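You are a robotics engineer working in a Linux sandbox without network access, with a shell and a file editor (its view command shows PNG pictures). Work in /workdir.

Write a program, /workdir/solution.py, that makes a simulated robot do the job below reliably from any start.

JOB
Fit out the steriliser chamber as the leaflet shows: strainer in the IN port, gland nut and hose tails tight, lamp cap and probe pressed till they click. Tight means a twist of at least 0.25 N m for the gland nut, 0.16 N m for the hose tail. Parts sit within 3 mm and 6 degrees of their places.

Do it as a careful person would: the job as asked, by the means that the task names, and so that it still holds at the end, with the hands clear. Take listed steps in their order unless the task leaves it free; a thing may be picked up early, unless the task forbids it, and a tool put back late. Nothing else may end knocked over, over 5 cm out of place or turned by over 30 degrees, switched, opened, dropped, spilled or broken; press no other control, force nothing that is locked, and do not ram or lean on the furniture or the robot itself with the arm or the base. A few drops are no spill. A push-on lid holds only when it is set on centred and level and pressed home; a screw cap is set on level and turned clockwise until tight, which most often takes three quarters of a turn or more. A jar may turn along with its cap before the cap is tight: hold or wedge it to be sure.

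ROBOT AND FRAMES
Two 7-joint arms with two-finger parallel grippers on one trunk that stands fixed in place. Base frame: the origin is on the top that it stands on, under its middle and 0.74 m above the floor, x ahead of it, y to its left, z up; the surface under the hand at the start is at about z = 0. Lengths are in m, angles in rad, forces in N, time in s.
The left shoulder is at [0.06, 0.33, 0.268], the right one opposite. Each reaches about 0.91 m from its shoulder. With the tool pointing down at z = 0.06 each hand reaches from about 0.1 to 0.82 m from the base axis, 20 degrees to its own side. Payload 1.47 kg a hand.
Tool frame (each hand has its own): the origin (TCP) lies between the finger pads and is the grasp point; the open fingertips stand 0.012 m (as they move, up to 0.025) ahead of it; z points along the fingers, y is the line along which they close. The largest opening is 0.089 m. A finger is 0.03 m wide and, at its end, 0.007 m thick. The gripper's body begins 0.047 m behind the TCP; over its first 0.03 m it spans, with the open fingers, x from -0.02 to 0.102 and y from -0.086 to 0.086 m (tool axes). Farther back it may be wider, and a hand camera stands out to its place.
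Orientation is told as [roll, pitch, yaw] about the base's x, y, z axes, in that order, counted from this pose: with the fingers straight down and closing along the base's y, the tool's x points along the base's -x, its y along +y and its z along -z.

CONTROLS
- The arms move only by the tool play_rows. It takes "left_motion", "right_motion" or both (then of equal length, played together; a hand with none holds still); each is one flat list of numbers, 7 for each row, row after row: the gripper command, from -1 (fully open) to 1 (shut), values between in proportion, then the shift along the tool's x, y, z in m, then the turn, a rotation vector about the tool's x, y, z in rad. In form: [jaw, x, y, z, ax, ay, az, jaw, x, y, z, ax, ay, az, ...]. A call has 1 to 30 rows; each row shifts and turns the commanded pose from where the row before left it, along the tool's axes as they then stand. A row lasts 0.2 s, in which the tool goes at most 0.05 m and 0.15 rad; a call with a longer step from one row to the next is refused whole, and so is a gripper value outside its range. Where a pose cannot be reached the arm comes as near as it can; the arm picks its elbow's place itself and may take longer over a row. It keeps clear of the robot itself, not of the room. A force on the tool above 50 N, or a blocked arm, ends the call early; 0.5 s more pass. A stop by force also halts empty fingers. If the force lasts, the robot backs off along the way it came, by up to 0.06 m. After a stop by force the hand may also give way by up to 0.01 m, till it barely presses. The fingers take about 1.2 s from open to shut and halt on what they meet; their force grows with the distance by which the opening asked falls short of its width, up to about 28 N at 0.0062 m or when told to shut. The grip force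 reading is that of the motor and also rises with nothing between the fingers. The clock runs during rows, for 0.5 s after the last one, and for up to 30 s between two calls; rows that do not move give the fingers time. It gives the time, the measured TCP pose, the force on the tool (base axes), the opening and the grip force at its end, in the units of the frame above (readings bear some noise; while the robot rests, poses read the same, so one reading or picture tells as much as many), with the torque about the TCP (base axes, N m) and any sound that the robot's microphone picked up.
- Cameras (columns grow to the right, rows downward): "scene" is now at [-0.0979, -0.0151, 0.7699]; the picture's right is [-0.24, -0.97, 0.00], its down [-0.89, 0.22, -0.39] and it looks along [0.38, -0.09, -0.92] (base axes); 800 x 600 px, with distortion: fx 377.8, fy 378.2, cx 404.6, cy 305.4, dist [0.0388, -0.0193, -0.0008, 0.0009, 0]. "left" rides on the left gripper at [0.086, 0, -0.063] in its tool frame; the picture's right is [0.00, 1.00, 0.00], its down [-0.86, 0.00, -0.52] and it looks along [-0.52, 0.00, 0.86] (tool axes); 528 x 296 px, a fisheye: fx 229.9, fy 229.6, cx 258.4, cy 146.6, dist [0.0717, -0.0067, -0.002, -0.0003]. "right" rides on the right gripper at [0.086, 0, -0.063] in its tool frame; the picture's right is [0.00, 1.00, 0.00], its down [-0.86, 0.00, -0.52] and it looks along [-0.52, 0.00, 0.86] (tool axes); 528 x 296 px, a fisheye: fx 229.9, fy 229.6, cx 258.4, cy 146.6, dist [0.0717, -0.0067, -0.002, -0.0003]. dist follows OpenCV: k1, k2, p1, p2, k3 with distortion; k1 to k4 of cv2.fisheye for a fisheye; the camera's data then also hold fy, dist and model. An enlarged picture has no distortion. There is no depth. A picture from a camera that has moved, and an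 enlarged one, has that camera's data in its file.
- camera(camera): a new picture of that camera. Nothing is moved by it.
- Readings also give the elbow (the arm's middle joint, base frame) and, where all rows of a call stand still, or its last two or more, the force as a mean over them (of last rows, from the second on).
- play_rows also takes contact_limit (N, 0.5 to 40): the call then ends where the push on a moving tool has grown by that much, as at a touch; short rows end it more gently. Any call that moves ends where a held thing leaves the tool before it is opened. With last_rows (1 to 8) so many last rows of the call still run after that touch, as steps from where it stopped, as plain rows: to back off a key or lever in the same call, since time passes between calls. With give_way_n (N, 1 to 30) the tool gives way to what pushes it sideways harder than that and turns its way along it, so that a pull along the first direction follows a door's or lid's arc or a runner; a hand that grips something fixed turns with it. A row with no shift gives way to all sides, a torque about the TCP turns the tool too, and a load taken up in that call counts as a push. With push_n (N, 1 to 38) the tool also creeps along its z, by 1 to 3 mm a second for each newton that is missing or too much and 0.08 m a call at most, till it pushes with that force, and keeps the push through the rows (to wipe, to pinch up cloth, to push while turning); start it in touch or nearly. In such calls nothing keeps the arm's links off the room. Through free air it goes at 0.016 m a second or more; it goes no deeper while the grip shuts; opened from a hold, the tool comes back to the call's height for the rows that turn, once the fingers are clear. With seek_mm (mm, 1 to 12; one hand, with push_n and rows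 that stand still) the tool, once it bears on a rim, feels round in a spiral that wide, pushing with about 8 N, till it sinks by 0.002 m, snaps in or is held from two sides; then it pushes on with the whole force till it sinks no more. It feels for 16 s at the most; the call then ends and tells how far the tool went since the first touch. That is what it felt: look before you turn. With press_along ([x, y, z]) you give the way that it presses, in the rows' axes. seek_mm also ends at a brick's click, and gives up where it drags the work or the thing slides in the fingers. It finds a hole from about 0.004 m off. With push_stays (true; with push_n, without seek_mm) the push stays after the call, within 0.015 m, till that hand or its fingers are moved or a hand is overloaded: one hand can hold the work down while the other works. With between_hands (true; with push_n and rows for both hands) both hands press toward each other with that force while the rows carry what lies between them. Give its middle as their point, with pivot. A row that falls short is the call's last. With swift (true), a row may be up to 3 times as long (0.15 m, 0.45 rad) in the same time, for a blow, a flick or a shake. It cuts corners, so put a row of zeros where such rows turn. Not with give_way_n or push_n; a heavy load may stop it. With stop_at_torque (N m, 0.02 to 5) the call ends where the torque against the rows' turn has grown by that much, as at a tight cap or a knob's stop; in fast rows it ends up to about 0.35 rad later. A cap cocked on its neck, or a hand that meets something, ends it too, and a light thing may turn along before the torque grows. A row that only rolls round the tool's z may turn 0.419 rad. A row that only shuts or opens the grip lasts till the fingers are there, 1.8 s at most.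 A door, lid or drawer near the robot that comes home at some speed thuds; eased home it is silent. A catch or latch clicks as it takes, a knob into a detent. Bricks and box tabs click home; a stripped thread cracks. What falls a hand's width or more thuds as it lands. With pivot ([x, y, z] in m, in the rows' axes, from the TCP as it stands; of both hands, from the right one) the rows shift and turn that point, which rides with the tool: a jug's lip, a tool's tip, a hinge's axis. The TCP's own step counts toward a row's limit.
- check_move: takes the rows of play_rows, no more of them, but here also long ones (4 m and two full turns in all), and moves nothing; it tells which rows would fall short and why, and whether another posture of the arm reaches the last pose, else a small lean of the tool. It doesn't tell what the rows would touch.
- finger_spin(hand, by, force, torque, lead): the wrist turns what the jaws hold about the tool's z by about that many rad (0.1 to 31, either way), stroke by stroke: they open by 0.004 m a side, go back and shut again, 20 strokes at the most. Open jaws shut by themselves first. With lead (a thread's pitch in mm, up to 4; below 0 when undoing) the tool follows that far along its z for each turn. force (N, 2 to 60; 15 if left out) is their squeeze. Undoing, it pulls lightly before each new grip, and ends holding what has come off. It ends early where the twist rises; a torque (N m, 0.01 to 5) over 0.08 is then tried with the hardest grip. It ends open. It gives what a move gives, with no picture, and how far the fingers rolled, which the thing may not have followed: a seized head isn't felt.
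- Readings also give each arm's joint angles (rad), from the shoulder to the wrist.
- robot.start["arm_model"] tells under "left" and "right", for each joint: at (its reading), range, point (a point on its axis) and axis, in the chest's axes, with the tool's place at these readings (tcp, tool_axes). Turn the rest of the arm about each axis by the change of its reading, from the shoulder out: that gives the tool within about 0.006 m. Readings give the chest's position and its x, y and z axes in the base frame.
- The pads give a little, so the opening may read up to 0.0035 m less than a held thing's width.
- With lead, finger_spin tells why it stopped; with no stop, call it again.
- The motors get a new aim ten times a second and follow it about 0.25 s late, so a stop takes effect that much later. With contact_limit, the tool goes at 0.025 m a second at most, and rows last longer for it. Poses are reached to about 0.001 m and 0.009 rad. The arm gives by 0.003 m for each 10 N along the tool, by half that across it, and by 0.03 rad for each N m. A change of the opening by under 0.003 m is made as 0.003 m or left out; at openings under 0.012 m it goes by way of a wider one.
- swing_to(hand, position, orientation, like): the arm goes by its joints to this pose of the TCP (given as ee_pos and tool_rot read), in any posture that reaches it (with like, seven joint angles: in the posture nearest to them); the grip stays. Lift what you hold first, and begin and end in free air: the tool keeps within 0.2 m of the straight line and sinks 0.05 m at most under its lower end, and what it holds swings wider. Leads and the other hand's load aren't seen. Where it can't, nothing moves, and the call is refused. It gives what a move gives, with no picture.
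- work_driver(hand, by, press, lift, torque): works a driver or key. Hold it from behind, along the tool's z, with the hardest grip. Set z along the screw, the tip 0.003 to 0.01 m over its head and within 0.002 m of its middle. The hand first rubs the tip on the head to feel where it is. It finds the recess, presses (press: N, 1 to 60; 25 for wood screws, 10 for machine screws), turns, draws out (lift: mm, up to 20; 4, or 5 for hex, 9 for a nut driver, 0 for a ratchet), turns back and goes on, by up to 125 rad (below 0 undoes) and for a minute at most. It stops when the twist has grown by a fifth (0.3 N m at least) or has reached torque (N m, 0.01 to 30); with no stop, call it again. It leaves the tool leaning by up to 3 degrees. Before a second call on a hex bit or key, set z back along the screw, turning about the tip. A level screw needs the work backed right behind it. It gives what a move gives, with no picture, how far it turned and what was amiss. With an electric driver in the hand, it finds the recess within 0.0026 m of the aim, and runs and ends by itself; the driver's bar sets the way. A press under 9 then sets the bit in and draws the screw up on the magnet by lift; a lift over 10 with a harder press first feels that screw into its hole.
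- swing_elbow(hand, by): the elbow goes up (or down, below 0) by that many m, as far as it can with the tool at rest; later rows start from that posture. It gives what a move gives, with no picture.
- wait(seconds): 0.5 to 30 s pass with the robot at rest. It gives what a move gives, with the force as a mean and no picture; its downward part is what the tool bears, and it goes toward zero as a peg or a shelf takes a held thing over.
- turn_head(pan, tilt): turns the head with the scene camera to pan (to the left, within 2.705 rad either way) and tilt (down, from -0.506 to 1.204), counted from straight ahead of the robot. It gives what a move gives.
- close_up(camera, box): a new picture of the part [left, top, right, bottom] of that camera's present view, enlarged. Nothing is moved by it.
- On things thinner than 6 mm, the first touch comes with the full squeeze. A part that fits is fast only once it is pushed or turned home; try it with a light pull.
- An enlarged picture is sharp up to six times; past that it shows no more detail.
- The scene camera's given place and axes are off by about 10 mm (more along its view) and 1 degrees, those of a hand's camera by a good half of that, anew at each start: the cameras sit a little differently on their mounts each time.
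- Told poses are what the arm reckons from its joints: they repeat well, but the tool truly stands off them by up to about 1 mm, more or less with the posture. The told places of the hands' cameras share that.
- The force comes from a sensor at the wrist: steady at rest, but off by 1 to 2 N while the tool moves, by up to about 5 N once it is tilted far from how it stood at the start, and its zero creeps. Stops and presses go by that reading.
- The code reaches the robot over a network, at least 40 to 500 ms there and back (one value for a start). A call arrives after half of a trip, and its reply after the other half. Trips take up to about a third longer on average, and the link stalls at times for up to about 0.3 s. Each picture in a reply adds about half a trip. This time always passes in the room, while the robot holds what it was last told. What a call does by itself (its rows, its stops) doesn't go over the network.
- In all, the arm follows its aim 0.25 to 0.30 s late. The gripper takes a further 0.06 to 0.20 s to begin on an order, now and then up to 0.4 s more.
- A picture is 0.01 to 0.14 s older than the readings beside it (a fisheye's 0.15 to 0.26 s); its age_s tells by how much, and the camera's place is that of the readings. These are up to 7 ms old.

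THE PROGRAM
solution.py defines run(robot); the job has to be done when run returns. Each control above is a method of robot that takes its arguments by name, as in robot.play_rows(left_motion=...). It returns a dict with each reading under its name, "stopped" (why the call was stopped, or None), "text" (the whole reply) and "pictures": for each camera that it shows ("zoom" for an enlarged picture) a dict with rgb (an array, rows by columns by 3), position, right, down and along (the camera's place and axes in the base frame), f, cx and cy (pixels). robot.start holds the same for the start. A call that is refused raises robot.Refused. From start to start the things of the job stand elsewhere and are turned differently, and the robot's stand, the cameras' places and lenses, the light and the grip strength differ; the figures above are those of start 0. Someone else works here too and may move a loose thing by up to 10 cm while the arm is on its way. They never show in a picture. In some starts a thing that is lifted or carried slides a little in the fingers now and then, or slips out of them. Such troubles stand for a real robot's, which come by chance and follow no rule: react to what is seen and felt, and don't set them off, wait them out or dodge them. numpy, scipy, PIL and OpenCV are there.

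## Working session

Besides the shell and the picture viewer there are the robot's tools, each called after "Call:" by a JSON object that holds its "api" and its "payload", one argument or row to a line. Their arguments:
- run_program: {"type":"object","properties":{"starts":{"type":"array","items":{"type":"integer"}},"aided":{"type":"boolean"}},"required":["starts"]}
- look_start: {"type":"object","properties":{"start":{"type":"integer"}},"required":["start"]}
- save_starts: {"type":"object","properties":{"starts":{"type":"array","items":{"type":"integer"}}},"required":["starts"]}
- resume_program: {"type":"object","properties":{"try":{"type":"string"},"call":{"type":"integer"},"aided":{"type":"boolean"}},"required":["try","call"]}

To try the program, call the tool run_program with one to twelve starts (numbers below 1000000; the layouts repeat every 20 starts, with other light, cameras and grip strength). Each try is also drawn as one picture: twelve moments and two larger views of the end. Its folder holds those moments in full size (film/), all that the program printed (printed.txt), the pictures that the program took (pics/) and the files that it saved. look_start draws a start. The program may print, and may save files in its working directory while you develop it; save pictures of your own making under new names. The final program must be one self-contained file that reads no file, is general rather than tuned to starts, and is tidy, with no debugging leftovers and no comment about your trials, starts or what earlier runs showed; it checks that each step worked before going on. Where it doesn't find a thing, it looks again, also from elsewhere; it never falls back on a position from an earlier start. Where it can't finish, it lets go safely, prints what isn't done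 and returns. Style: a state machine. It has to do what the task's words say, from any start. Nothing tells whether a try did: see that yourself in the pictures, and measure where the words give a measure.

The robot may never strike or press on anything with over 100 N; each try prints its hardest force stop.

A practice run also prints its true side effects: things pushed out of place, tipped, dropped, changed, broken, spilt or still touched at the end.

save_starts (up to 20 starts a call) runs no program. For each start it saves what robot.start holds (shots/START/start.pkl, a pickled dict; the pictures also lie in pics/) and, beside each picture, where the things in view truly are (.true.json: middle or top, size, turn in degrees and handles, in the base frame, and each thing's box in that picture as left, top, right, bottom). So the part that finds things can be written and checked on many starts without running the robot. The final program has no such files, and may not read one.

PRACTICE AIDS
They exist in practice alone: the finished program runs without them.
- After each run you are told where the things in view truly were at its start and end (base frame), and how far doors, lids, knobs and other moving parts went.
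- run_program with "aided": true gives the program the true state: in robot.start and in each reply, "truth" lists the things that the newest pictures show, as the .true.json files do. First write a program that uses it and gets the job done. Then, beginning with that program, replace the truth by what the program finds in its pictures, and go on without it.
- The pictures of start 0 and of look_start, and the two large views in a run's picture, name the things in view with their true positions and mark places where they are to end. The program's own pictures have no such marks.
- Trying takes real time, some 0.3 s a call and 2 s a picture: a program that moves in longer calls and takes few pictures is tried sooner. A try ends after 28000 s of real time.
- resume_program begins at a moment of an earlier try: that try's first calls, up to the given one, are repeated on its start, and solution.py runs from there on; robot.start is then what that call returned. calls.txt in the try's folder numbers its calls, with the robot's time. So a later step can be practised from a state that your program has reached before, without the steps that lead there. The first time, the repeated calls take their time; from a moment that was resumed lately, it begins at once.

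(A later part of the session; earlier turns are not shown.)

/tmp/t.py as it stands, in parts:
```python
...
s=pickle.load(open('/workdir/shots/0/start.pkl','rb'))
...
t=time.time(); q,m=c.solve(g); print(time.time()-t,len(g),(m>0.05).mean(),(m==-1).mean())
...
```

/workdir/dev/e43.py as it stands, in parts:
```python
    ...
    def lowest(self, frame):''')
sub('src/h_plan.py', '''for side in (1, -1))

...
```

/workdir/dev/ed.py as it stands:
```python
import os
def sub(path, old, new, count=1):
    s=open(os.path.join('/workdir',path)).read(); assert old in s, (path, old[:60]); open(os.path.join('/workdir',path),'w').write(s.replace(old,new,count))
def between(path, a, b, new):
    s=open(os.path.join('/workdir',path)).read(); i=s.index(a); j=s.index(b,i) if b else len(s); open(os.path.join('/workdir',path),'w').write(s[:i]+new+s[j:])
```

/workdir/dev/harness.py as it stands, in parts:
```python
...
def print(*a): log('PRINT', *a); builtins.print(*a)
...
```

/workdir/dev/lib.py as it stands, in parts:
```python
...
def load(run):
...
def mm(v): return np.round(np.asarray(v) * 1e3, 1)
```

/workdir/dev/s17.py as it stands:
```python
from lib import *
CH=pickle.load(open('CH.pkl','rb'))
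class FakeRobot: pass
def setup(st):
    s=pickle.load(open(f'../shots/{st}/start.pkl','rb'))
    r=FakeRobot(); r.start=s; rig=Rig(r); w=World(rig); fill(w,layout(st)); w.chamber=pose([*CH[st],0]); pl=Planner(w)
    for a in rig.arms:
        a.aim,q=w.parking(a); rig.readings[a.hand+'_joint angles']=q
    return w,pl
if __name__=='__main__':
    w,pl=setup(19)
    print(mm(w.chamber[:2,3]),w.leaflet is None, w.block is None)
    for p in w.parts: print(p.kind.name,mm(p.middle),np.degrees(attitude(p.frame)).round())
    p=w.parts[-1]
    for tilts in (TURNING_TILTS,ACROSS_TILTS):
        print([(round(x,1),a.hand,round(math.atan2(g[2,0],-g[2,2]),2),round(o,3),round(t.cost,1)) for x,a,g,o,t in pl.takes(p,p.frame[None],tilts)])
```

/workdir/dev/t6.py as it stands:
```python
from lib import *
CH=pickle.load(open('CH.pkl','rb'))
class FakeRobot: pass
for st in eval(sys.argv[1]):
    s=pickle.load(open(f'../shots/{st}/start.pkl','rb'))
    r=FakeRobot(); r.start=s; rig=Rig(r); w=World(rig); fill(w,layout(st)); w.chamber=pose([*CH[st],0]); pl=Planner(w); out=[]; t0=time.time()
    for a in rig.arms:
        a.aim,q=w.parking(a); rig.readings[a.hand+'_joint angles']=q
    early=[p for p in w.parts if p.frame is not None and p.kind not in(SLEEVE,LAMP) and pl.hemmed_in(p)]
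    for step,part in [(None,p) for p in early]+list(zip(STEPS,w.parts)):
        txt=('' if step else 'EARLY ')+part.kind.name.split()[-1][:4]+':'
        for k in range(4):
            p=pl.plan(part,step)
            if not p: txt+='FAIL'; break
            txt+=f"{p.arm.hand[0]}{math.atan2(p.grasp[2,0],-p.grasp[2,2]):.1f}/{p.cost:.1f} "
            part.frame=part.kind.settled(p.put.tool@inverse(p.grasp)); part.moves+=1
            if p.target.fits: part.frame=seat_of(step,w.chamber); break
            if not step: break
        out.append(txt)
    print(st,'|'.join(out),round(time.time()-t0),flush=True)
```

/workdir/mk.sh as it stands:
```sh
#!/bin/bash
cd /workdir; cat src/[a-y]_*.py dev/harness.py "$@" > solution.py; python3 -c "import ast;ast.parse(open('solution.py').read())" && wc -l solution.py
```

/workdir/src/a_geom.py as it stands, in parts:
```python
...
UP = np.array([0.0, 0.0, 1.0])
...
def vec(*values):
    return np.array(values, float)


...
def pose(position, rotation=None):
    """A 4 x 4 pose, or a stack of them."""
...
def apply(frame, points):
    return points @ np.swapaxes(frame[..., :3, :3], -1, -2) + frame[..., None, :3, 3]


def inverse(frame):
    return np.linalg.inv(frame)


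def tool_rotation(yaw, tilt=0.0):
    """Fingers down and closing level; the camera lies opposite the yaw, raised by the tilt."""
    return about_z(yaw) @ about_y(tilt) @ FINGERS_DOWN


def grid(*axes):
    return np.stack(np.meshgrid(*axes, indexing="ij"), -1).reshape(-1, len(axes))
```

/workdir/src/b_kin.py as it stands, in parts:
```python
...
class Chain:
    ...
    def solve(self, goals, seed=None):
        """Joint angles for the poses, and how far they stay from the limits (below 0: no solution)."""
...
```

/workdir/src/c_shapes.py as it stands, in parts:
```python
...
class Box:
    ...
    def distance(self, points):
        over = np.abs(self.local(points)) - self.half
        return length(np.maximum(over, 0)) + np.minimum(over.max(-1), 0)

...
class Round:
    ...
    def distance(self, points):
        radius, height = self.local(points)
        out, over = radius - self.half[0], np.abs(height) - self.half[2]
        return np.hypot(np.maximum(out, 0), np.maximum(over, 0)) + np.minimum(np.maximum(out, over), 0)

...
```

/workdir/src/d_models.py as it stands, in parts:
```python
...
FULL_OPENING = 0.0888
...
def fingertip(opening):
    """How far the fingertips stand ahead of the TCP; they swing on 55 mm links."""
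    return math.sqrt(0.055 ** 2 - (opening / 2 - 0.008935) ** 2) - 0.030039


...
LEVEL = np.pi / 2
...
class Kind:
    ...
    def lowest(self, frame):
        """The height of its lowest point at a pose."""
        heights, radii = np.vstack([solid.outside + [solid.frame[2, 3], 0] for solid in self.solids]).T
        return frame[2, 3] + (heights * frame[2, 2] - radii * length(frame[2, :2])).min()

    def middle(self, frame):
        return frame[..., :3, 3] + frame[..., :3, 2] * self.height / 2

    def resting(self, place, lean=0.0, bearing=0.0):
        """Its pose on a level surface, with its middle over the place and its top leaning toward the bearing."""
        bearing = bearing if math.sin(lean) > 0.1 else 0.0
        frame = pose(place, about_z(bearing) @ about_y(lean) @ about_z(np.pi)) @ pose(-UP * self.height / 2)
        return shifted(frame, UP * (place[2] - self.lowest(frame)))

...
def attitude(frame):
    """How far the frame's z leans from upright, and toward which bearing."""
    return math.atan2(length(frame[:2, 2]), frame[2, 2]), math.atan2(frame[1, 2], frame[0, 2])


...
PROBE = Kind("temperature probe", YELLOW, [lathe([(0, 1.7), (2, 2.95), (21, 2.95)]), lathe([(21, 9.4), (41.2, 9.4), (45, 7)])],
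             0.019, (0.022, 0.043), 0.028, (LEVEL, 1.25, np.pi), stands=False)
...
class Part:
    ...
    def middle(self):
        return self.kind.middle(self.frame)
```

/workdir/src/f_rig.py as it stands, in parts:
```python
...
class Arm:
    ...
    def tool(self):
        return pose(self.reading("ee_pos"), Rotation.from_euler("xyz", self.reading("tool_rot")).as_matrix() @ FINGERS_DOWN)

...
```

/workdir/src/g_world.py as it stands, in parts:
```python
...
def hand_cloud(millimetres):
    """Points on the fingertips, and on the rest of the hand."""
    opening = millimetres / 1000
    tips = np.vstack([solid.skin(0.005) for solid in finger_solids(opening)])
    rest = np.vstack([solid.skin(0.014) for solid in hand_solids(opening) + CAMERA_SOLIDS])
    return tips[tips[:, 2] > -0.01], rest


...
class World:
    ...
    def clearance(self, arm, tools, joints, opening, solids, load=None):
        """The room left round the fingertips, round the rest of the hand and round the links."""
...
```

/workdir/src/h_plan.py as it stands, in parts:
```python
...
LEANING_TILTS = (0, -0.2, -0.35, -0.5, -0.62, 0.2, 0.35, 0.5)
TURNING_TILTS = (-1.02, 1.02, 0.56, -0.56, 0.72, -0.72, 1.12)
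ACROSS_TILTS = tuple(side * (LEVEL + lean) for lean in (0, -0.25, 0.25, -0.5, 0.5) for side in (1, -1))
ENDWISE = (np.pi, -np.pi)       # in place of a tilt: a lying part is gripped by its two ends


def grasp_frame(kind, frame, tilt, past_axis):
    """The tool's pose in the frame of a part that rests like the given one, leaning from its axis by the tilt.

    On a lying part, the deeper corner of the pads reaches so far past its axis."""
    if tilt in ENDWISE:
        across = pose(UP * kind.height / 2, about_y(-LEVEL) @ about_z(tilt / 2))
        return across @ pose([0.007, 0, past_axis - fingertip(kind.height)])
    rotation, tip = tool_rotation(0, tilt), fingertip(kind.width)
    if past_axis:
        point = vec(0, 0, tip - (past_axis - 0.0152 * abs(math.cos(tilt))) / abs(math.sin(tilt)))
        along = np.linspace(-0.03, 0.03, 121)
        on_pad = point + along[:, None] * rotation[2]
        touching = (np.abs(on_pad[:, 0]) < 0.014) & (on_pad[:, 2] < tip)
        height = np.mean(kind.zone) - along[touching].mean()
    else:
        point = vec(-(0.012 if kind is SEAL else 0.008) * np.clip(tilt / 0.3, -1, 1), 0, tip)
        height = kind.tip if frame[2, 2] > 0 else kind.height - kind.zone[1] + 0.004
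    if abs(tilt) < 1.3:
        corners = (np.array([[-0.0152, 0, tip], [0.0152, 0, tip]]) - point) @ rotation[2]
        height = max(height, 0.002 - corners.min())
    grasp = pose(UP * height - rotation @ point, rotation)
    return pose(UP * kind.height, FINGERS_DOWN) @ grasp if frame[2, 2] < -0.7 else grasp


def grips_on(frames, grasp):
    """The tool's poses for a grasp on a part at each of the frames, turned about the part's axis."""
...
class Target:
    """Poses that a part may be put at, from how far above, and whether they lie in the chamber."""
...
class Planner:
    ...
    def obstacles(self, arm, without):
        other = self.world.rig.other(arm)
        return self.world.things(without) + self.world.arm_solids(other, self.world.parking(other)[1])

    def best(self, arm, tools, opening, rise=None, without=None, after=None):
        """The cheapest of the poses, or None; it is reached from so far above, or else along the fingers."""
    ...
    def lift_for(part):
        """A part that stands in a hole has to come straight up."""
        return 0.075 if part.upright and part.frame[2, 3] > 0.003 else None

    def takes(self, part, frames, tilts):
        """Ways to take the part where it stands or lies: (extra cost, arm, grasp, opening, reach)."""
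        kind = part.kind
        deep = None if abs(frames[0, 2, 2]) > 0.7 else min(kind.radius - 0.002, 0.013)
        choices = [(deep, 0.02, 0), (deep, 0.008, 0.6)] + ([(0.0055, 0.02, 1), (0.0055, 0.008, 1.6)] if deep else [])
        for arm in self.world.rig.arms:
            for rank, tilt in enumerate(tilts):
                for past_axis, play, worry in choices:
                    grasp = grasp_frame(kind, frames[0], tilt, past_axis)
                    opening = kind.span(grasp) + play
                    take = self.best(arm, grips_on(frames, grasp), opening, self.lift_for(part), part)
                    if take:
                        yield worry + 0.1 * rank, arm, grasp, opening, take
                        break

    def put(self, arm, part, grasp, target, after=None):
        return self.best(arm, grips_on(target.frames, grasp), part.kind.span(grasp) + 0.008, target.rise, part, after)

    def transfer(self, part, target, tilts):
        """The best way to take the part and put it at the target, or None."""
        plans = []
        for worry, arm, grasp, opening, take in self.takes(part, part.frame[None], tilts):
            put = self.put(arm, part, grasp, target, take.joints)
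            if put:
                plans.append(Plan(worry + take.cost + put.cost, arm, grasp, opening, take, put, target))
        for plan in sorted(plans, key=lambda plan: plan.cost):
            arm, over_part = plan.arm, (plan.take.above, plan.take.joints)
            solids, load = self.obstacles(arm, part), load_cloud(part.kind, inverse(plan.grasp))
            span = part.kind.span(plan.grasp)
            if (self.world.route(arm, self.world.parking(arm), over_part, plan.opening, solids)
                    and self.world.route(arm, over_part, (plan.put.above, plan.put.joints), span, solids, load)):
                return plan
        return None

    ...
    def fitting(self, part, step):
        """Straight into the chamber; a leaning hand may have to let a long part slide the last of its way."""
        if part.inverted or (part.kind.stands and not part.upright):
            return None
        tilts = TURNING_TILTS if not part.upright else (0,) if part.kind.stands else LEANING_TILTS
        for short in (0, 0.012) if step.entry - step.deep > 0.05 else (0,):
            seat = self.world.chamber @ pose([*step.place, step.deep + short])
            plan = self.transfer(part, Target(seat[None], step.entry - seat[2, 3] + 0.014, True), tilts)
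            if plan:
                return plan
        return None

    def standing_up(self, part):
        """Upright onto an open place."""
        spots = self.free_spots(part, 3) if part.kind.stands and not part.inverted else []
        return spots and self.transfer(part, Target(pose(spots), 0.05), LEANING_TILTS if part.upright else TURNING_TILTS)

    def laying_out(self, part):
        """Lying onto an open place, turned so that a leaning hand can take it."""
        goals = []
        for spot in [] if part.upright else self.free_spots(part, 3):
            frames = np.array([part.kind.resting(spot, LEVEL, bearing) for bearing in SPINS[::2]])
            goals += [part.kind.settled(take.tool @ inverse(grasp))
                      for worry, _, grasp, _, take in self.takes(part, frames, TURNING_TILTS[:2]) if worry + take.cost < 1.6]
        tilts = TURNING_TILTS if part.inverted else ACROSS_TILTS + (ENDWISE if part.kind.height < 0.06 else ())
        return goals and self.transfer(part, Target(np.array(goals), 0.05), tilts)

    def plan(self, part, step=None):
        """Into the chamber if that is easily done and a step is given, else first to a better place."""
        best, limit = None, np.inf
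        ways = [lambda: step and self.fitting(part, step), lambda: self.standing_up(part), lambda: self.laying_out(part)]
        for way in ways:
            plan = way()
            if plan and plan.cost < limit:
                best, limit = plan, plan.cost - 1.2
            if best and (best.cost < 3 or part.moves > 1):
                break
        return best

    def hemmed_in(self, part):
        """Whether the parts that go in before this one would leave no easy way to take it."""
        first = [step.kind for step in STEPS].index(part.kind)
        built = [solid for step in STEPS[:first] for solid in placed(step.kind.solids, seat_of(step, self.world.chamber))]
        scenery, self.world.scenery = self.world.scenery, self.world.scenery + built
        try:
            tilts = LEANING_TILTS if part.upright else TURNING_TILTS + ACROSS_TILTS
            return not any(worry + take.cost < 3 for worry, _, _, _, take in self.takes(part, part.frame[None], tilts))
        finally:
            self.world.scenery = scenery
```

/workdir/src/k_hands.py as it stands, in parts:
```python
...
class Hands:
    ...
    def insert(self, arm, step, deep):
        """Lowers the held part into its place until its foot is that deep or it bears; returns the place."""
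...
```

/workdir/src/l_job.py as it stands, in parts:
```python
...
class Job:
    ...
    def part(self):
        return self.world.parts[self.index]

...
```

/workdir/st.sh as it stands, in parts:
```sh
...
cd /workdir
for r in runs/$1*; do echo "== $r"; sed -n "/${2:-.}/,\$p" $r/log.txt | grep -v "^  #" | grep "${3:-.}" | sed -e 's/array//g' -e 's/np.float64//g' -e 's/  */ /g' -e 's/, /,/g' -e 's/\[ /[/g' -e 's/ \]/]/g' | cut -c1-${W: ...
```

```bash
cd /workdir && cat > dev/e44.py <<'E'
from ed import *
P='src/h_plan.py'
sub(P,"ENDWISE = (np.pi, -np.pi)       # in place of a tilt: a lying part is gripped by its two ends\n","")
between(P,"    if tilt in ENDWISE:","    rotation, tip = tool_rotation(0, tilt)","")
between(P,"    def takes(self, part, frames, tilts):","    def put(self","""    def takes(self, part, tilts, frames=None):
        \"\"\"Ways to take the part where it is, or at one of the frames: (extra cost, arm, grasp, opening, reach).\"\"\"
        kind, frames = part.kind, part.frame[None] if frames is None else frames
        deep = None if abs(frames[0, 2, 2]) > 0.7 else min(kind.radius - 0.002, 0.013)
        choices = [(deep, 0.02, 0), (deep, 0.008, 0.6)] + ([(0.0055, 0.02, 1), (0.0055, 0.008, 1.6)] if deep else [])
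        for arm in self.world.rig.arms:
            for rank, tilt in enumerate(tilts):
                for past_axis, play, worry in choices:
                    grasp = grasp_frame(kind, frames[0], tilt, past_axis)
                    take = self.best(arm, grips_on(frames, grasp), kind.width + play, self.lift_for(part), part)
                    if take:
                        yield worry + 0.1 * rank, arm, grasp, kind.width + play, take
                        break

    def takes_by_ends(self, part):
        \"\"\"Ways to take a short lying part by its two ends, for where there is no room beside it.\"\"\"
        kind, opening = part.kind, part.kind.height + 0.012
        if abs(part.frame[2, 2]) > 0.7 or opening > FULL_OPENING:
            return
        under = vec(*part.middle[:2], kind.lowest(part.frame) + 0.002)
        yaws = attitude(part.frame)[1] + np.add.outer([-LEVEL, LEVEL], [0, -0.2, 0.2]).ravel()
        tools = np.array([pose(under + UP * 0.0152 * abs(tilt), tool_rotation(yaw, tilt)) @ pose([aside, 0, -fingertip(kind.height)])
                          for yaw, tilt, aside in grid(yaws, [0, -0.1, 0.1], np.linspace(-0.006, 0.006, 5))])
        for arm in self.world.rig.arms:
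            if take := self.best(arm, tools, opening, 0.07, part):
                yield 2, arm, inverse(part.frame) @ take.tool, opening, take

""")
sub(P,"""    def transfer(self, part, target, tilts):
        \"\"\"The best way to take the part and put it at the target, or None.\"\"\"
        plans = []
        for worry, arm, grasp, opening, take in self.takes(part, part.frame[None], tilts):""","""    def transfer(self, part, target, takes):
        \"\"\"The best plan to put the part at the target after one of the takes, or None.\"\"\"
        plans = []
        for worry, arm, grasp, opening, take in takes:""")
sub(P,"step.entry - seat[2, 3] + 0.014, True), tilts)","step.entry - seat[2, 3] + 0.014, True), self.takes(part, tilts))")
sub(P,"""        return spots and self.transfer(part, Target(pose(spots), 0.05), LEANING_TILTS if part.upright else TURNING_TILTS)""","""        tilts = LEANING_TILTS if part.upright else TURNING_TILTS
        return spots and self.transfer(part, Target(pose(spots), 0.05), self.takes(part, tilts))""")
sub(P,"self.takes(part, frames, TURNING_TILTS[:2])","self.takes(part, TURNING_TILTS[:2], frames)")
between(P,"        tilts = TURNING_TILTS if part.inverted else ACROSS_TILTS + (","    def plan(self","""        takes = [*self.takes(part, TURNING_TILTS if part.inverted else ACROSS_TILTS), *self.takes_by_ends(part)] if goals else []
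        return self.transfer(part, Target(np.array(goals), 0.05), takes)

""")
sub(P,"self.takes(part, part.frame[None], tilts))\n        finally","self.takes(part, tilts))\n        finally")
E
cd dev && python3 e44.py && cd .. && ./mk.sh dev/none.py && cat > dev/s18.py <<'E'
from s17 import *
w,pl=setup(19)
p=w.parts[-1]
for b in (-76,-90,-104,76,104):
    p.frame=PROBE.resting(vec(.438,-.182,0),LEVEL,math.radians(b))
    print(b,[(round(x,1),a.hand,round(o,3),round(t.cost,1),t.tool[:3,:3].round(1).tolist(),mm(t.tool[:3,3])) for x,a,g,o,t in pl.takes_by_ends(p)],pl.hemmed_in(p))
    q=pl.plan(p); print(q and (q.cost,mm(q.put.tool[:3,3])))
E
cd dev; python3 s18.py
```

```text
2396 solution.py
-76 [] True
None
-90 [] True
None
-104 [] True
None
76 [] True
None
104 [] True
None
```

```bash
cd /workdir && cat > dev/s19.py <<'E'
from s17 import *
w,pl=setup(19)
p=w.parts[-1]
kind=PROBE
for b in (-76,-90):
    p.frame=part_frame=PROBE.resting(vec(.438,-.182,0),LEVEL,math.radians(b))
    arm=w.rig.arms[1]
    under = vec(*p.middle[:2], 0.002)
    yaws = attitude(p.frame)[1] + np.add.outer([-LEVEL, LEVEL], [0, -0.2, 0.2]).ravel()
    G=grid(yaws, [0, -0.05,0.05,-0.1, 0.1,0.2,-0.2], np.linspace(-0.006, 0.006, 5))
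    T = np.array([pose(under + UP * 0.0152 * abs(tilt), tool_rotation(yaw, tilt)) @ pose([aside, 0, -fingertip(kind.height)]) for yaw, tilt, aside in G])
    low,margin=arm.chain.solve(T); solids=pl.obstacles(arm,p)
    tips,rest,links=w.clearance(arm,T,low,.057,solids)
    for i in np.argsort(-np.minimum(tips+.003,rest))[:6]:
        cl=apply(T[i],hand_cloud(57)[1]); d=np.array([s.distance(cl).min() for s in solids]); 
        print(b,G[i],margin[i].round(2),mm(tips[i]),mm(rest[i]),[(mm(d[j]),mm(solids[j].frame[:3,3]).tolist(),mm(hand_cloud(57)[1][solids[j].distance(cl).argmin()]).tolist()) for j in np.argsort(d)[:3]])
E
cd dev; python3 s19.py | sed 's/np.float64//g'; ls ../shots/19/pics; python3 -c "
import json;print(json.load(open('/workdir/shots/19/pics/000_scene.true.json')))" | cut -c1-3500
```

```text
-76 [0.4443 0.2    0.006 ] -0.04 -0.3 9.2 [((9.2), [370.0, -170.0, 99.0], [74.0, 15.0, -60.0]), ((9.6), [370.0, -170.0, 53.0], [74.0, 15.0, -60.0]), ((19.1), [370.0, -250.0, 84.2], [98.0, -15.0, -60.0])]
-76 [ 0.4443  0.2    -0.003 ] -0.04 -0.3 7.8 [((7.8), [370.0, -170.0, 53.0], [74.0, 15.0, -60.0]), ((8.8), [370.0, -170.0, 99.0], [74.0, 15.0, -60.0]), ((19.4), [370.0, -250.0, 84.2], [110.0, -15.0, -60.0])]
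-76 [0.4443 0.2    0.    ] -0.04 -0.6 8.3 [((8.3), [370.0, -170.0, 53.0], [74.0, 15.0, -60.0]), ((8.6), [370.0, -170.0, 99.0], [74.0, 15.0, -60.0]), ((19.3), [370.0, -250.0, 84.2], [98.0, -15.0, -60.0])]
-76 [-3.0972  0.      0.    ] 0.67 1.2 2.3 [((2.3), [370.0, -170.0, 99.0], [-57.0, -22.0, -82.0]), ((7.0), [588.0, -265.7, 131.5], [110.0, 15.0, -60.0]), ((13.5), [370.0, -170.0, 53.0], [-37.0, -13.0, -80.0])]
-76 [-3.0972  0.      0.003 ] 0.68 4.2 2.3 [((2.3), [370.0, -170.0, 99.0], [-57.0, -22.0, -82.0]), ((4.4), [588.0, -265.7, 131.5], [110.0, 15.0, -60.0]), ((14.3), [370.0, -170.0, 53.0], [-57.0, -22.0, -82.0])]
-76 [0.4443 0.2    0.003 ] -0.04 -0.9 8.7 [((8.7), [370.0, -170.0, 99.0], [74.0, 15.0, -60.0]), ((8.9), [370.0, -170.0, 53.0], [74.0, 15.0, -60.0]), ((19.0), [370.0, -250.0, 84.2], [98.0, -15.0, -60.0])]
-90 [-3.1416 -0.05   -0.003 ] 0.71 -0.1 3.5 [((3.5), [588.0, -265.7, 131.5], [110.0, -15.0, -60.0]), ((5.9), [370.0, -170.0, 99.0], [-57.0, -11.0, -82.0]), ((17.1), [370.0, -170.0, 53.0], [-37.0, -13.0, -80.0])]
-90 [-3.1416  0.     -0.003 ] 0.66 -0.2 2.3 [((2.3), [370.0, -170.0, 99.0], [-57.0, -22.0, -82.0]), ((9.3), [588.0, -265.7, 131.5], [110.0, -15.0, -60.0]), ((12.7), [370.0, -170.0, 53.0], [-37.0, -13.0, -80.0])]
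-90 [-3.1416  0.      0.003 ] 0.68 5.8 2.3 [((2.3), [370.0, -170.0, 99.0], [-57.0, -11.0, -82.0]), ((4.1), [588.0, -265.7, 131.5], [110.0, -15.0, -60.0]), ((14.3), [370.0, -170.0, 53.0], [-57.0, -22.0, -82.0])]
-90 [-3.1416  0.      0.    ] 0.67 2.8 2.3 [((2.3), [370.0, -170.0, 99.0], [-57.0, -22.0, -82.0]), ((6.7), [588.0, -265.7, 131.5], [110.0, -15.0, -60.0]), ((13.7), [370.0, -170.0, 53.0], [-37.0, -13.0, -80.0])]
-90 [-3.3416  0.      0.003 ] 0.68 -1.0 2.3 [((2.3), [370.0, -170.0, 99.0], [-57.0, 0.0, -82.0]), ((4.2), [588.0, -265.7, 131.5], [110.0, -15.0, -60.0]), ((14.3), [370.0, -170.0, 53.0], [-57.0, -11.0, -82.0])]
-90 [-2.9416  0.      0.003 ] 0.68 -1.0 2.3 [((2.3), [370.0, -170.0, 99.0], [-57.0, -22.0, -82.0]), ((3.7), [588.0, -265.7, 131.5], [110.0, 15.0, -60.0]), ((13.4), [370.0, -170.0, 53.0], [-37.0, -26.0, -80.0])]
000_left.json
000_left.png
000_left.true.json
000_right.json
000_right.png
000_right.true.json
000_scene.json
000_scene.png
000_scene.true.json
{'time_s': 0.0, 'things': [{'name': 'quartz sleeve', 'centre': [0.343, 0.123, 0.056], 'size': [0.022, 0.022, 0.1], 'yaw': -103.0, 'tilt': 0, 'foot_top_z': [0.006, 0.106], 'box': [228, 314, 253, 339]}, {'name': 'sleeve seal', 'centre': [0.227, -0.046, 0.004], 'size': [0.033, 0.033, 0.008], 'yaw': 10.0, 'tilt': 0, 'foot_top_z': [0.0, 0.008], 'box': [333, 341, 348, 356]}, {'name': 'purple lamp', 'centre': [0.331, 0.069, 0.065], 'size': [0.015, 0.015, 0.119], 'yaw': -103.0, 'tilt': 0, 'foot_top_z': [0.006, 0.125], 'box': [254, 305, 277, 332]}, {'name': 'inlet strainer', 'centre': [0.252, -0.111, 0.016], 'size': [0.012, 0.012, 0.032], 'yaw': -89.0, 'tilt': 0, 'foot_top_z': [0.0, 0.032], 'box': [359, 320, 365, 330]}, {'name': 'gland nut', 'centre': [0.186, -0.535, 0.011], 'size': [0.05, 0.05, 0.022], 'yaw': -7.0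, 'tilt': 0, 'foot_top_z': [0.0, 0.022]}, {'name': 'lamp cap', 'centre': [0.317, -0.477, 0.016], 'size': [0.028, 0.028, 0.031], 'yaw': -132.0, 'tilt': 0, 'foot_top_z': [0.0, 0.031]}, {'name': 'hose tail', 'centre': [0.151, -0.119, 0.016], 'size': [0.032, 0.032, 0.046], 'yaw': 14.0, 'tilt': 90, 'foot_top_z': [0.0, 0.032], 'box': [375, 351, 396, 373]}, {'name': 'hose tail', 'centre': [0.266, -0.19, 0.016], 'size': [0.032, 0.032, 0.046], 'yaw': 150.0, 'tilt': 90, 'foot_top_z': [0.0, 0.032], 'box': [382, 296, 396, 318]}, {'name': 'temperature probe', 'centre': [0.438, -0.182, 0.009], 'size': [0.019, 0.019, 0.045], 'yaw': 14.0, 'tilt': 90, 'foot_top_z': [-0.002, 0.021]}, {'name': 'leaflet', 'centre': [0.607, -0.265, 0.133], 'size': [0.42, 0.193, 0.265], 'yaw': -88.0, 'tilt': 0, 'foot_top_z': [0.0, 0.265], 'box': [270, 73, 442, 257]}, {'name': 'parts box', 'centre': [0.63, -0.63, 0.058], 'size': [0.15, 0.13, 0.115], 'yaw': -96.0, 'tilt': 0, 'foot_top_z': [0.0, 0.115], 'box': [435, 102, 493, 176]}, {'name': 'lamp block', 'centre': [0.326, 0.049, 0.014], 'size': [0.2, 0.056, 0.028], 'yaw': -103.0, 'tilt': 0, 'foot_top_z': [0.0, 0.028], 'box': [236, 306, 331, 353]}]}
```

```bash
cd /workdir && python3 - <<'E'
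import sys; sys.path.insert(0,'dev')
from ed import *
sub('src/h_plan.py',"kind.lowest(part.frame) + 0.002)","kind.lowest(part.frame) + min(0.004, kind.radius - 0.004))")
sub('src/h_plan.py',"np.linspace(-0.006, 0.006, 5))])","np.linspace(-0.006, 0.006, 7))])")
E
./mk.sh dev/none.py; cd dev; python3 s18.py; python3 t6.py "[19]"
```

```text
2396 solution.py
-76 [(2, 'left', np.float64(0.057), np.float64(2.2), [[1.0, 0.0, 0.0], [0.0, -1.0, 0.0], [0.0, 0.0, -1.0]], array([ 442. , -181.8,   27.3])), (2, 'right', np.float64(0.057), np.float64(1.9), [[1.0, 0.0, 0.0], [0.0, -1.0, 0.0], [0.0, 0.0, -1.0]], array([ 442. , -181.8,   27.3]))] True
(np.float64(4.403478673897164), array([ 403.9, -400.8,   27.3]))
-90 [(2, 'left', np.float64(0.057), np.float64(2.0), [[1.0, 0.0, 0.0], [0.0, -1.0, 0.0], [0.0, 0.0, -1.0]], array([ 442. , -182. ,   27.3])), (2, 'right', np.float64(0.057), np.float64(1.8), [[1.0, 0.0, 0.0], [0.0, -1.0, 0.0], [0.0, 0.0, -1.0]], array([ 442. , -182. ,   27.3]))] True
(np.float64(4.253789413860296), array([ 404. , -400. ,   27.3]))
-104 [(2, 'left', np.float64(0.057), np.float64(2.4), [[1.0, -0.0, 0.0], [-0.0, -1.0, 0.0], [0.0, 0.0, -1.0]], array([ 440. , -182.1,   27.3])), (2, 'right', np.float64(0.057), np.float64(2.1), [[1.0, -0.0, 0.0], [-0.0, -1.0, 0.0], [0.0, 0.0, -1.0]], array([ 440. , -182.1,   27.3]))] True
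(np.float64(4.569519428319994), array([ 401.9, -400.6,   27.3]))
76 [(2, 'left', np.float64(0.057), np.float64(2.4), [[1.0, -0.0, 0.0], [-0.0, -1.0, 0.0], [0.0, 0.0, -1.0]], array([ 440. , -182.1,   27.3])), (2, 'right', np.float64(0.057), np.float64(2.1), [[1.0, -0.0, 0.0], [-0.0, -1.0, 0.0], [0.0, 0.0, -1.0]], array([ 440. , -182.1,   27.3]))] True
(np.float64(4.598371018094016), array([ 402. , -399.6,   27.3]))
104 [(2, 'left', np.float64(0.057), np.float64(2.2), [[1.0, 0.0, 0.0], [0.0, -1.0, 0.0], [0.0, 0.0, -1.0]], array([ 442. , -181.8,   27.3])), (2, 'right', np.float64(0.057), np.float64(1.9), [[1.0, 0.0, 0.0], [0.0, -1.0, 0.0], [0.0, 0.0, -1.0]], array([ 442. , -181.8,   27.3]))] True
(np.float64(4.403478673897159), array([ 403.9, -400.8,   27.3]))
19 EARLY prob:FAIL|slee:r0.0/1.8 |seal:r0.0/1.1 |nut:r0.0/1.9 |lamp:r0.0/1.2 |cap:r0.0/1.3 |stra:r0.0/2.2 |tail:l-0.6/1.8 r0.0/1.7 |tail:l1.0/2.9 r0.0/0.9 |prob:FAIL 23
```

Call:
{"api": "run_program", "payload": {
  "starts": [4,5,6,7,8,9,10,11,13,19],
  "aided": true
}}

```text
start 4: the program ran to its end; ended at 1164 s after 490 calls; force stops 0; side effects: none; picture: runs/031_start4/film.png
truly, at the start (base frame, m): quartz sleeve middle [0.36, 0.215, 0.056], turned -90.0 degrees; sleeve seal middle [0.244, -0.139, 0.004], turned -137.0 degrees; purple lamp middle [0.36, 0.16, 0.065], turned -90.0 degrees; inlet strainer middle [0.281, 0.196, 0.016], turned 111.0 degrees; gland nut middle [0.263, -0.339, 0.011], turned -161.0 degrees; lamp cap middle [0.189, -0.394, 0.016], turned -172.0 degrees; hose tail middle [0.411, -0.368, 0.016], turned 131.0 degrees; hose tail middle [0.44, -0.077, 0.016], turned 77.0 degrees; temperature probe middle [0.191, 0.074, 0.01], turned 149.0 degrees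; lamp block middle [0.36, 0.14, 0.014], turned -90.0 degrees; leaflet middle [0.595, -0.043, 0.133], turned -93.0 degrees
truly, at the end (base frame, m): quartz sleeve middle [0.37, -0.12, 0.068], turned -75.0 degrees; sleeve seal middle [0.37, -0.121, 0.109], turned -131.0 degrees; purple lamp middle [0.371, -0.119, 0.081], turned -75.0 degrees; inlet strainer middle [0.37, -0.04, 0.05], turned 158.0 degrees; gland nut middle [0.37, -0.12, 0.108], turned -125.0 degrees; lamp cap middle [0.37, -0.12, 0.134], turned -144.0 degrees; hose tail middle [0.37, -0.04, 0.071], turned -97.0 degrees; hose tail middle [0.37, -0.2, 0.105], turned 41.0 degrees; temperature probe middle [0.312, -0.12, 0.057], turned -180.0 degrees
The chamber is fitted out.

start 5: the simulator could not run this start; take another

start 6: the simulator could not run this start; take another

start 7: the program ran to its end; ended at 1440 s after 582 calls; force stops 0; side effects: none; picture: runs/031_start7/film.png
truly, at the start (base frame, m): quartz sleeve middle [0.213, 0.226, 0.056], turned -114.0 degrees; sleeve seal middle [0.172, -0.288, 0.004], turned -62.0 degrees; purple lamp middle [0.191, 0.176, 0.065], turned -114.0 degrees; inlet strainer middle [0.383, 0.079, 0.016], turned 64.0 degrees; gland nut middle [0.321, -0.513, 0.011], turned 24.0 degrees; lamp cap middle [0.118, -0.43, 0.016], turned 34.0 degrees; hose tail middle [0.271, -0.257, 0.016], turned -173.0 degrees; hose tail middle [0.163, -0.16, 0.016], turned -85.0 degrees; temperature probe middle [0.338, 0.264, 0.01], turned -82.0 degrees; leaflet middle [0.531, -0.084, 0.133], turned -98.0 degrees; lamp block middle [0.183, 0.157, 0.014], turned -114.0 degrees; thread tape middle [0.57, 0.38, 0.008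], turned -90.0 degrees
truly, at the end (base frame, m): quartz sleeve middle [0.32, -0.07, 0.068], turned -99.0 degrees; sleeve seal middle [0.32, -0.071, 0.109], turned 49.0 degrees; purple lamp middle [0.321, -0.07, 0.081], turned -70.0 degrees; inlet strainer middle [0.348, -0.003, 0.016], turned 1.0 degrees; gland nut middle [0.32, -0.07, 0.108], turned 109.0 degrees; lamp cap middle [0.32, -0.07, 0.134], turned -86.0 degrees; hose tail middle [0.271, -0.257, 0.016], turned -173.0 degrees; hose tail middle [0.163, -0.16, 0.016], turned -85.0 degrees; temperature probe middle [0.338, 0.264, 0.01], turned -82.0 degrees; parts box middle [0.58, -0.53, 0.058], turned -96.0 degrees
INSERT: the right arm's swing fell short: stopped (right hand): the held thing left the tool; the commanded pose is now the measured one
CHOOSE: there is no way to take the inlet strainer
CHOOSE: there is no way to take the inlet strainer
CHOOSE: there is no way to take the inlet strainer
CHOOSE: there is no way to take the inlet strainer
CHOOSE: there is no way to take the inlet strainer
Not done: strainer in the IN port; hose tail tight on IN; hose tail tight on OUT; probe clicked in

start 8: the simulator could not run this start; take another

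start 9: the simulator could not run this start; take another

start 10: the program ran to its end; ended at 1221 s after 541 calls; force stops 0; side effects: none; picture: runs/031_start10/film.png
truly, at the start (base frame, m): quartz sleeve middle [0.349, 0.443, 0.056], turned -108.0 degrees; sleeve seal middle [0.442, 0.124, 0.004], turned -141.0 degrees; purple lamp middle [0.333, 0.391, 0.065], turned -108.0 degrees; inlet strainer middle [0.512, 0.267, 0.016], turned -73.0 degrees; gland nut middle [0.121, -0.194, 0.011], turned 34.0 degrees; lamp cap middle [0.241, -0.328, 0.016], turned -47.0 degrees; hose tail middle [0.137, -0.084, 0.016], turned -68.0 degrees; hose tail middle [0.28, -0.08, 0.016], turned -39.0 degrees; temperature probe middle [0.19, 0.101, 0.01], turned -30.0 degrees; leaflet middle [0.59, -0.02, 0.133], turned -89.0 degrees; lamp block middle [0.326, 0.372, 0.014], turned -108.0 degrees; thread tape middle [0.62, 0.53, 0.008], turned -90.0 degrees
truly, at the end (base frame, m): quartz sleeve middle [0.371, 0.08, 0.068], turned -152.0 degrees; sleeve seal middle [0.371, 0.08, 0.109], turned -152.0 degrees; purple lamp middle [0.371, 0.079, 0.081], turned -123.0 degrees; inlet strainer middle [0.37, 0.16, 0.05], turned -59.0 degrees; gland nut middle [0.37, 0.08, 0.108], turned 35.0 degrees; lamp cap middle [0.37, 0.08, 0.134], turned -32.0 degrees; hose tail middle [0.37, 0.0, 0.105], turned 80.0 degrees; hose tail middle [0.37, 0.16, 0.071], turned -112.0 degrees; temperature probe middle [0.312, 0.08, 0.057], turned -162.0 degrees; lamp block middle [0.326, 0.372, 0.014], turned -108.0 degrees
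The chamber is fitted out.

start 11: the program did not end by itself; ended at 69 s after 46 calls; force stops 0; side effects: none; picture: runs/031_start11/film.png
truly, at the start (base frame, m): quartz sleeve middle [0.271, 0.258, 0.056], turned -82.0 degrees; sleeve seal middle [0.15, -0.288, 0.004], turned 170.0 degrees; purple lamp middle [0.279, 0.204, 0.065], turned -82.0 degrees; inlet strainer middle [0.201, 0.021, 0.016], turned 118.0 degrees; gland nut middle [0.398, -0.102, 0.011], turned -74.0 degrees; lamp cap middle [0.392, -0.387, 0.016], turned 35.0 degrees; hose tail middle [0.215, -0.065, 0.016], turned -105.0 degrees; hose tail middle [0.219, -0.182, 0.016], turned -90.0 degrees; temperature probe middle [0.4, 0.099, 0.01], turned -9.0 degrees; leaflet middle [0.557, -0.061, 0.133], turned -94.0 degrees; lamp block middle [0.281, 0.184, 0.014], turned -82.0 degrees; thread tape middle [0.57, 0.33, 0.008], turned -90.0 degrees
truly, at the end (base frame, m): quartz sleeve middle [0.271, 0.258, 0.056], turned -82.0 degrees; sleeve seal middle [0.15, -0.288, 0.004], turned 170.0 degrees; purple lamp middle [0.279, 0.204, 0.065], turned -82.0 degrees; inlet strainer middle [0.201, 0.021, 0.016], turned 118.0 degrees; gland nut middle [0.398, -0.102, 0.011], turned -74.0 degrees; lamp cap middle [0.392, -0.387, 0.016], turned 35.0 degrees; hose tail middle [0.215, -0.065, 0.016], turned -105.0 degrees; hose tail middle [0.219, -0.182, 0.016], turned -90.0 degrees; temperature probe middle [0.4, 0.099, 0.01], turned -9.0 degrees; parts box middle [0.58, -0.58, 0.058], turned -96.0 degrees

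start 13: the simulator could not run this start; take another

start 19: the program ran to its end; ended at 1435 s after 545 calls; force stops 0; side effects: none; picture: runs/031_start19/film.png
truly, at the start (base frame, m): quartz sleeve middle [0.343, 0.123, 0.056], turned -103.0 degrees; sleeve seal middle [0.227, -0.046, 0.004], turned 10.0 degrees; purple lamp middle [0.331, 0.069, 0.065], turned -103.0 degrees; inlet strainer middle [0.252, -0.111, 0.016], turned -89.0 degrees; gland nut middle [0.186, -0.535, 0.011], turned -7.0 degrees; lamp cap middle [0.317, -0.477, 0.016], turned -132.0 degrees; hose tail middle [0.151, -0.119, 0.016], turned 14.0 degrees; hose tail middle [0.266, -0.19, 0.016], turned 150.0 degrees; temperature probe middle [0.438, -0.182, 0.009], turned 14.0 degrees; leaflet middle [0.607, -0.265, 0.133], turned -88.0 degrees; parts box middle [0.63, -0.63, 0.058], turned -96.0 degrees; lamp block middle [0.326, 0.049, 0.014], turned -103.0 degrees
truly, at the end (base frame, m): quartz sleeve middle [0.371, -0.17, 0.068], turned -101.0 degrees; sleeve seal middle [0.37, -0.17, 0.109], turned 19.0 degrees; purple lamp middle [0.371, -0.169, 0.081], turned -149.0 degrees; inlet strainer middle [0.252, -0.111, 0.016], turned -89.0 degrees; gland nut middle [0.37, -0.17, 0.108], turned -3.0 degrees; lamp cap middle [0.317, -0.477, 0.016], turned -132.0 degrees; hose tail middle [0.151, -0.119, 0.016], turned 14.0 degrees; hose tail middle [0.266, -0.19, 0.016], turned 150.0 degrees; temperature probe middle [0.401, -0.399, 0.009], turned 0.0 degrees
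TAKE: the purple lamp is not where it was
TAKE: the purple lamp is not where it was
CHECK: the purple lamp is not in its place
FIND_PARTS: the purple lamp is not to be found
FIND_PARTS: the purple lamp is not to be found
FIND_PARTS: the purple lamp is not to be found
Not done: lamp in the sleeve; lamp cap clicked on; strainer in the IN port; hose tail tight on IN; hose tail tight on OUT; probe clicked in
```

```bash
cd /workdir; sed -n '1,14p' dev/mon.txt; tail -3 dev/mon.txt; ls runs | grep 031; ls runs/031_start11 runs/031_start5 2>&1 | head -30; tail -3 runs/031_start11/log.txt | cut -c1-200; dmesg 2>/dev/null | tail -3
```

```text
031_start10
031_start11
031_start13
031_start19
031_start4
031_start5
031_start6
031_start7
031_start8
031_start9
runs/031_start11:
calls.txt
cp_33_find_parts.pkl
film
film.png
log.txt
pics
pics.pkl
printed.txt
solution.py

runs/031_start5:
cp_32_find_parts.pkl
log.txt
pics
pics.pkl
printed.txt
solution.py
  # pic 21 call 44 sleeve:find_parts>find_parts>overview
  # pic 22 call 45 sleeve:find_parts>find_parts>overview
  # pic 23 call 46 sleeve:find_parts>find_parts>overviewsed: can't read dev/mon.txt: No such file or directory
tail: cannot open 'dev/mon.txt' for reading: No such file or directory
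```

```bash
cd /workdir && ls dev/mon* ; ps aux | grep -c mon.sh; for s in 5 6 8 9 13 11; do echo == $s; grep STATE runs/031_start$s/log.txt | tail -1; tail -1 runs/031_start$s/log.txt | cut -c1-150; tail -2 runs/031_start$s/printed.txt | cut -c1-300; done; grep STATE runs/031_start4/log.txt | sed -n '1,4p;$p'; free -m; nproc
```

```text
dev/mon.sh
dev/mont.py
1
== 5
STATE find_parts sleeve call 32 time 63.2 real 157
  # pic 23 call 45 sleeve:find_parts>find_parts>overview
== 6
STATE find_parts sleeve call 34 time 64.3 real 172
  # pic 23 call 47 sleeve:find_parts>find_parts>overview
== 8
STATE find_parts sleeve call 32 time 60.9 real 155
  # pic 23 call 45 sleeve:find_parts>find_parts>overview
== 9
STATE find_parts sleeve call 33 time 58.4 real 161
  # pic 23 call 46 sleeve:find_parts>find_parts>overview
== 13
STATE find_parts sleeve call 33 time 63.1 real 171
  # pic 23 call 46 sleeve:find_parts>find_parts>overview
== 11
STATE find_parts sleeve call 33 time 62.2 real 168
  # pic 23 call 46 sleeve:find_parts>find_parts>overview
STATE look_round sleeve call 0 time 0.0 real 0
STATE calibrate sleeve call 5 time 10.5 real 43
STATE find_parts sleeve call 32 time 66.6 real 178
STATE choose sleeve call 48 time 81.6 real 1448
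STATE leave leave call 488 time 1157.6 real 4662
               total        used        free      shared  buff/cache   available
Mem:            3984         328        3547          13         333        3656
Swap:              0           0           0
2
```

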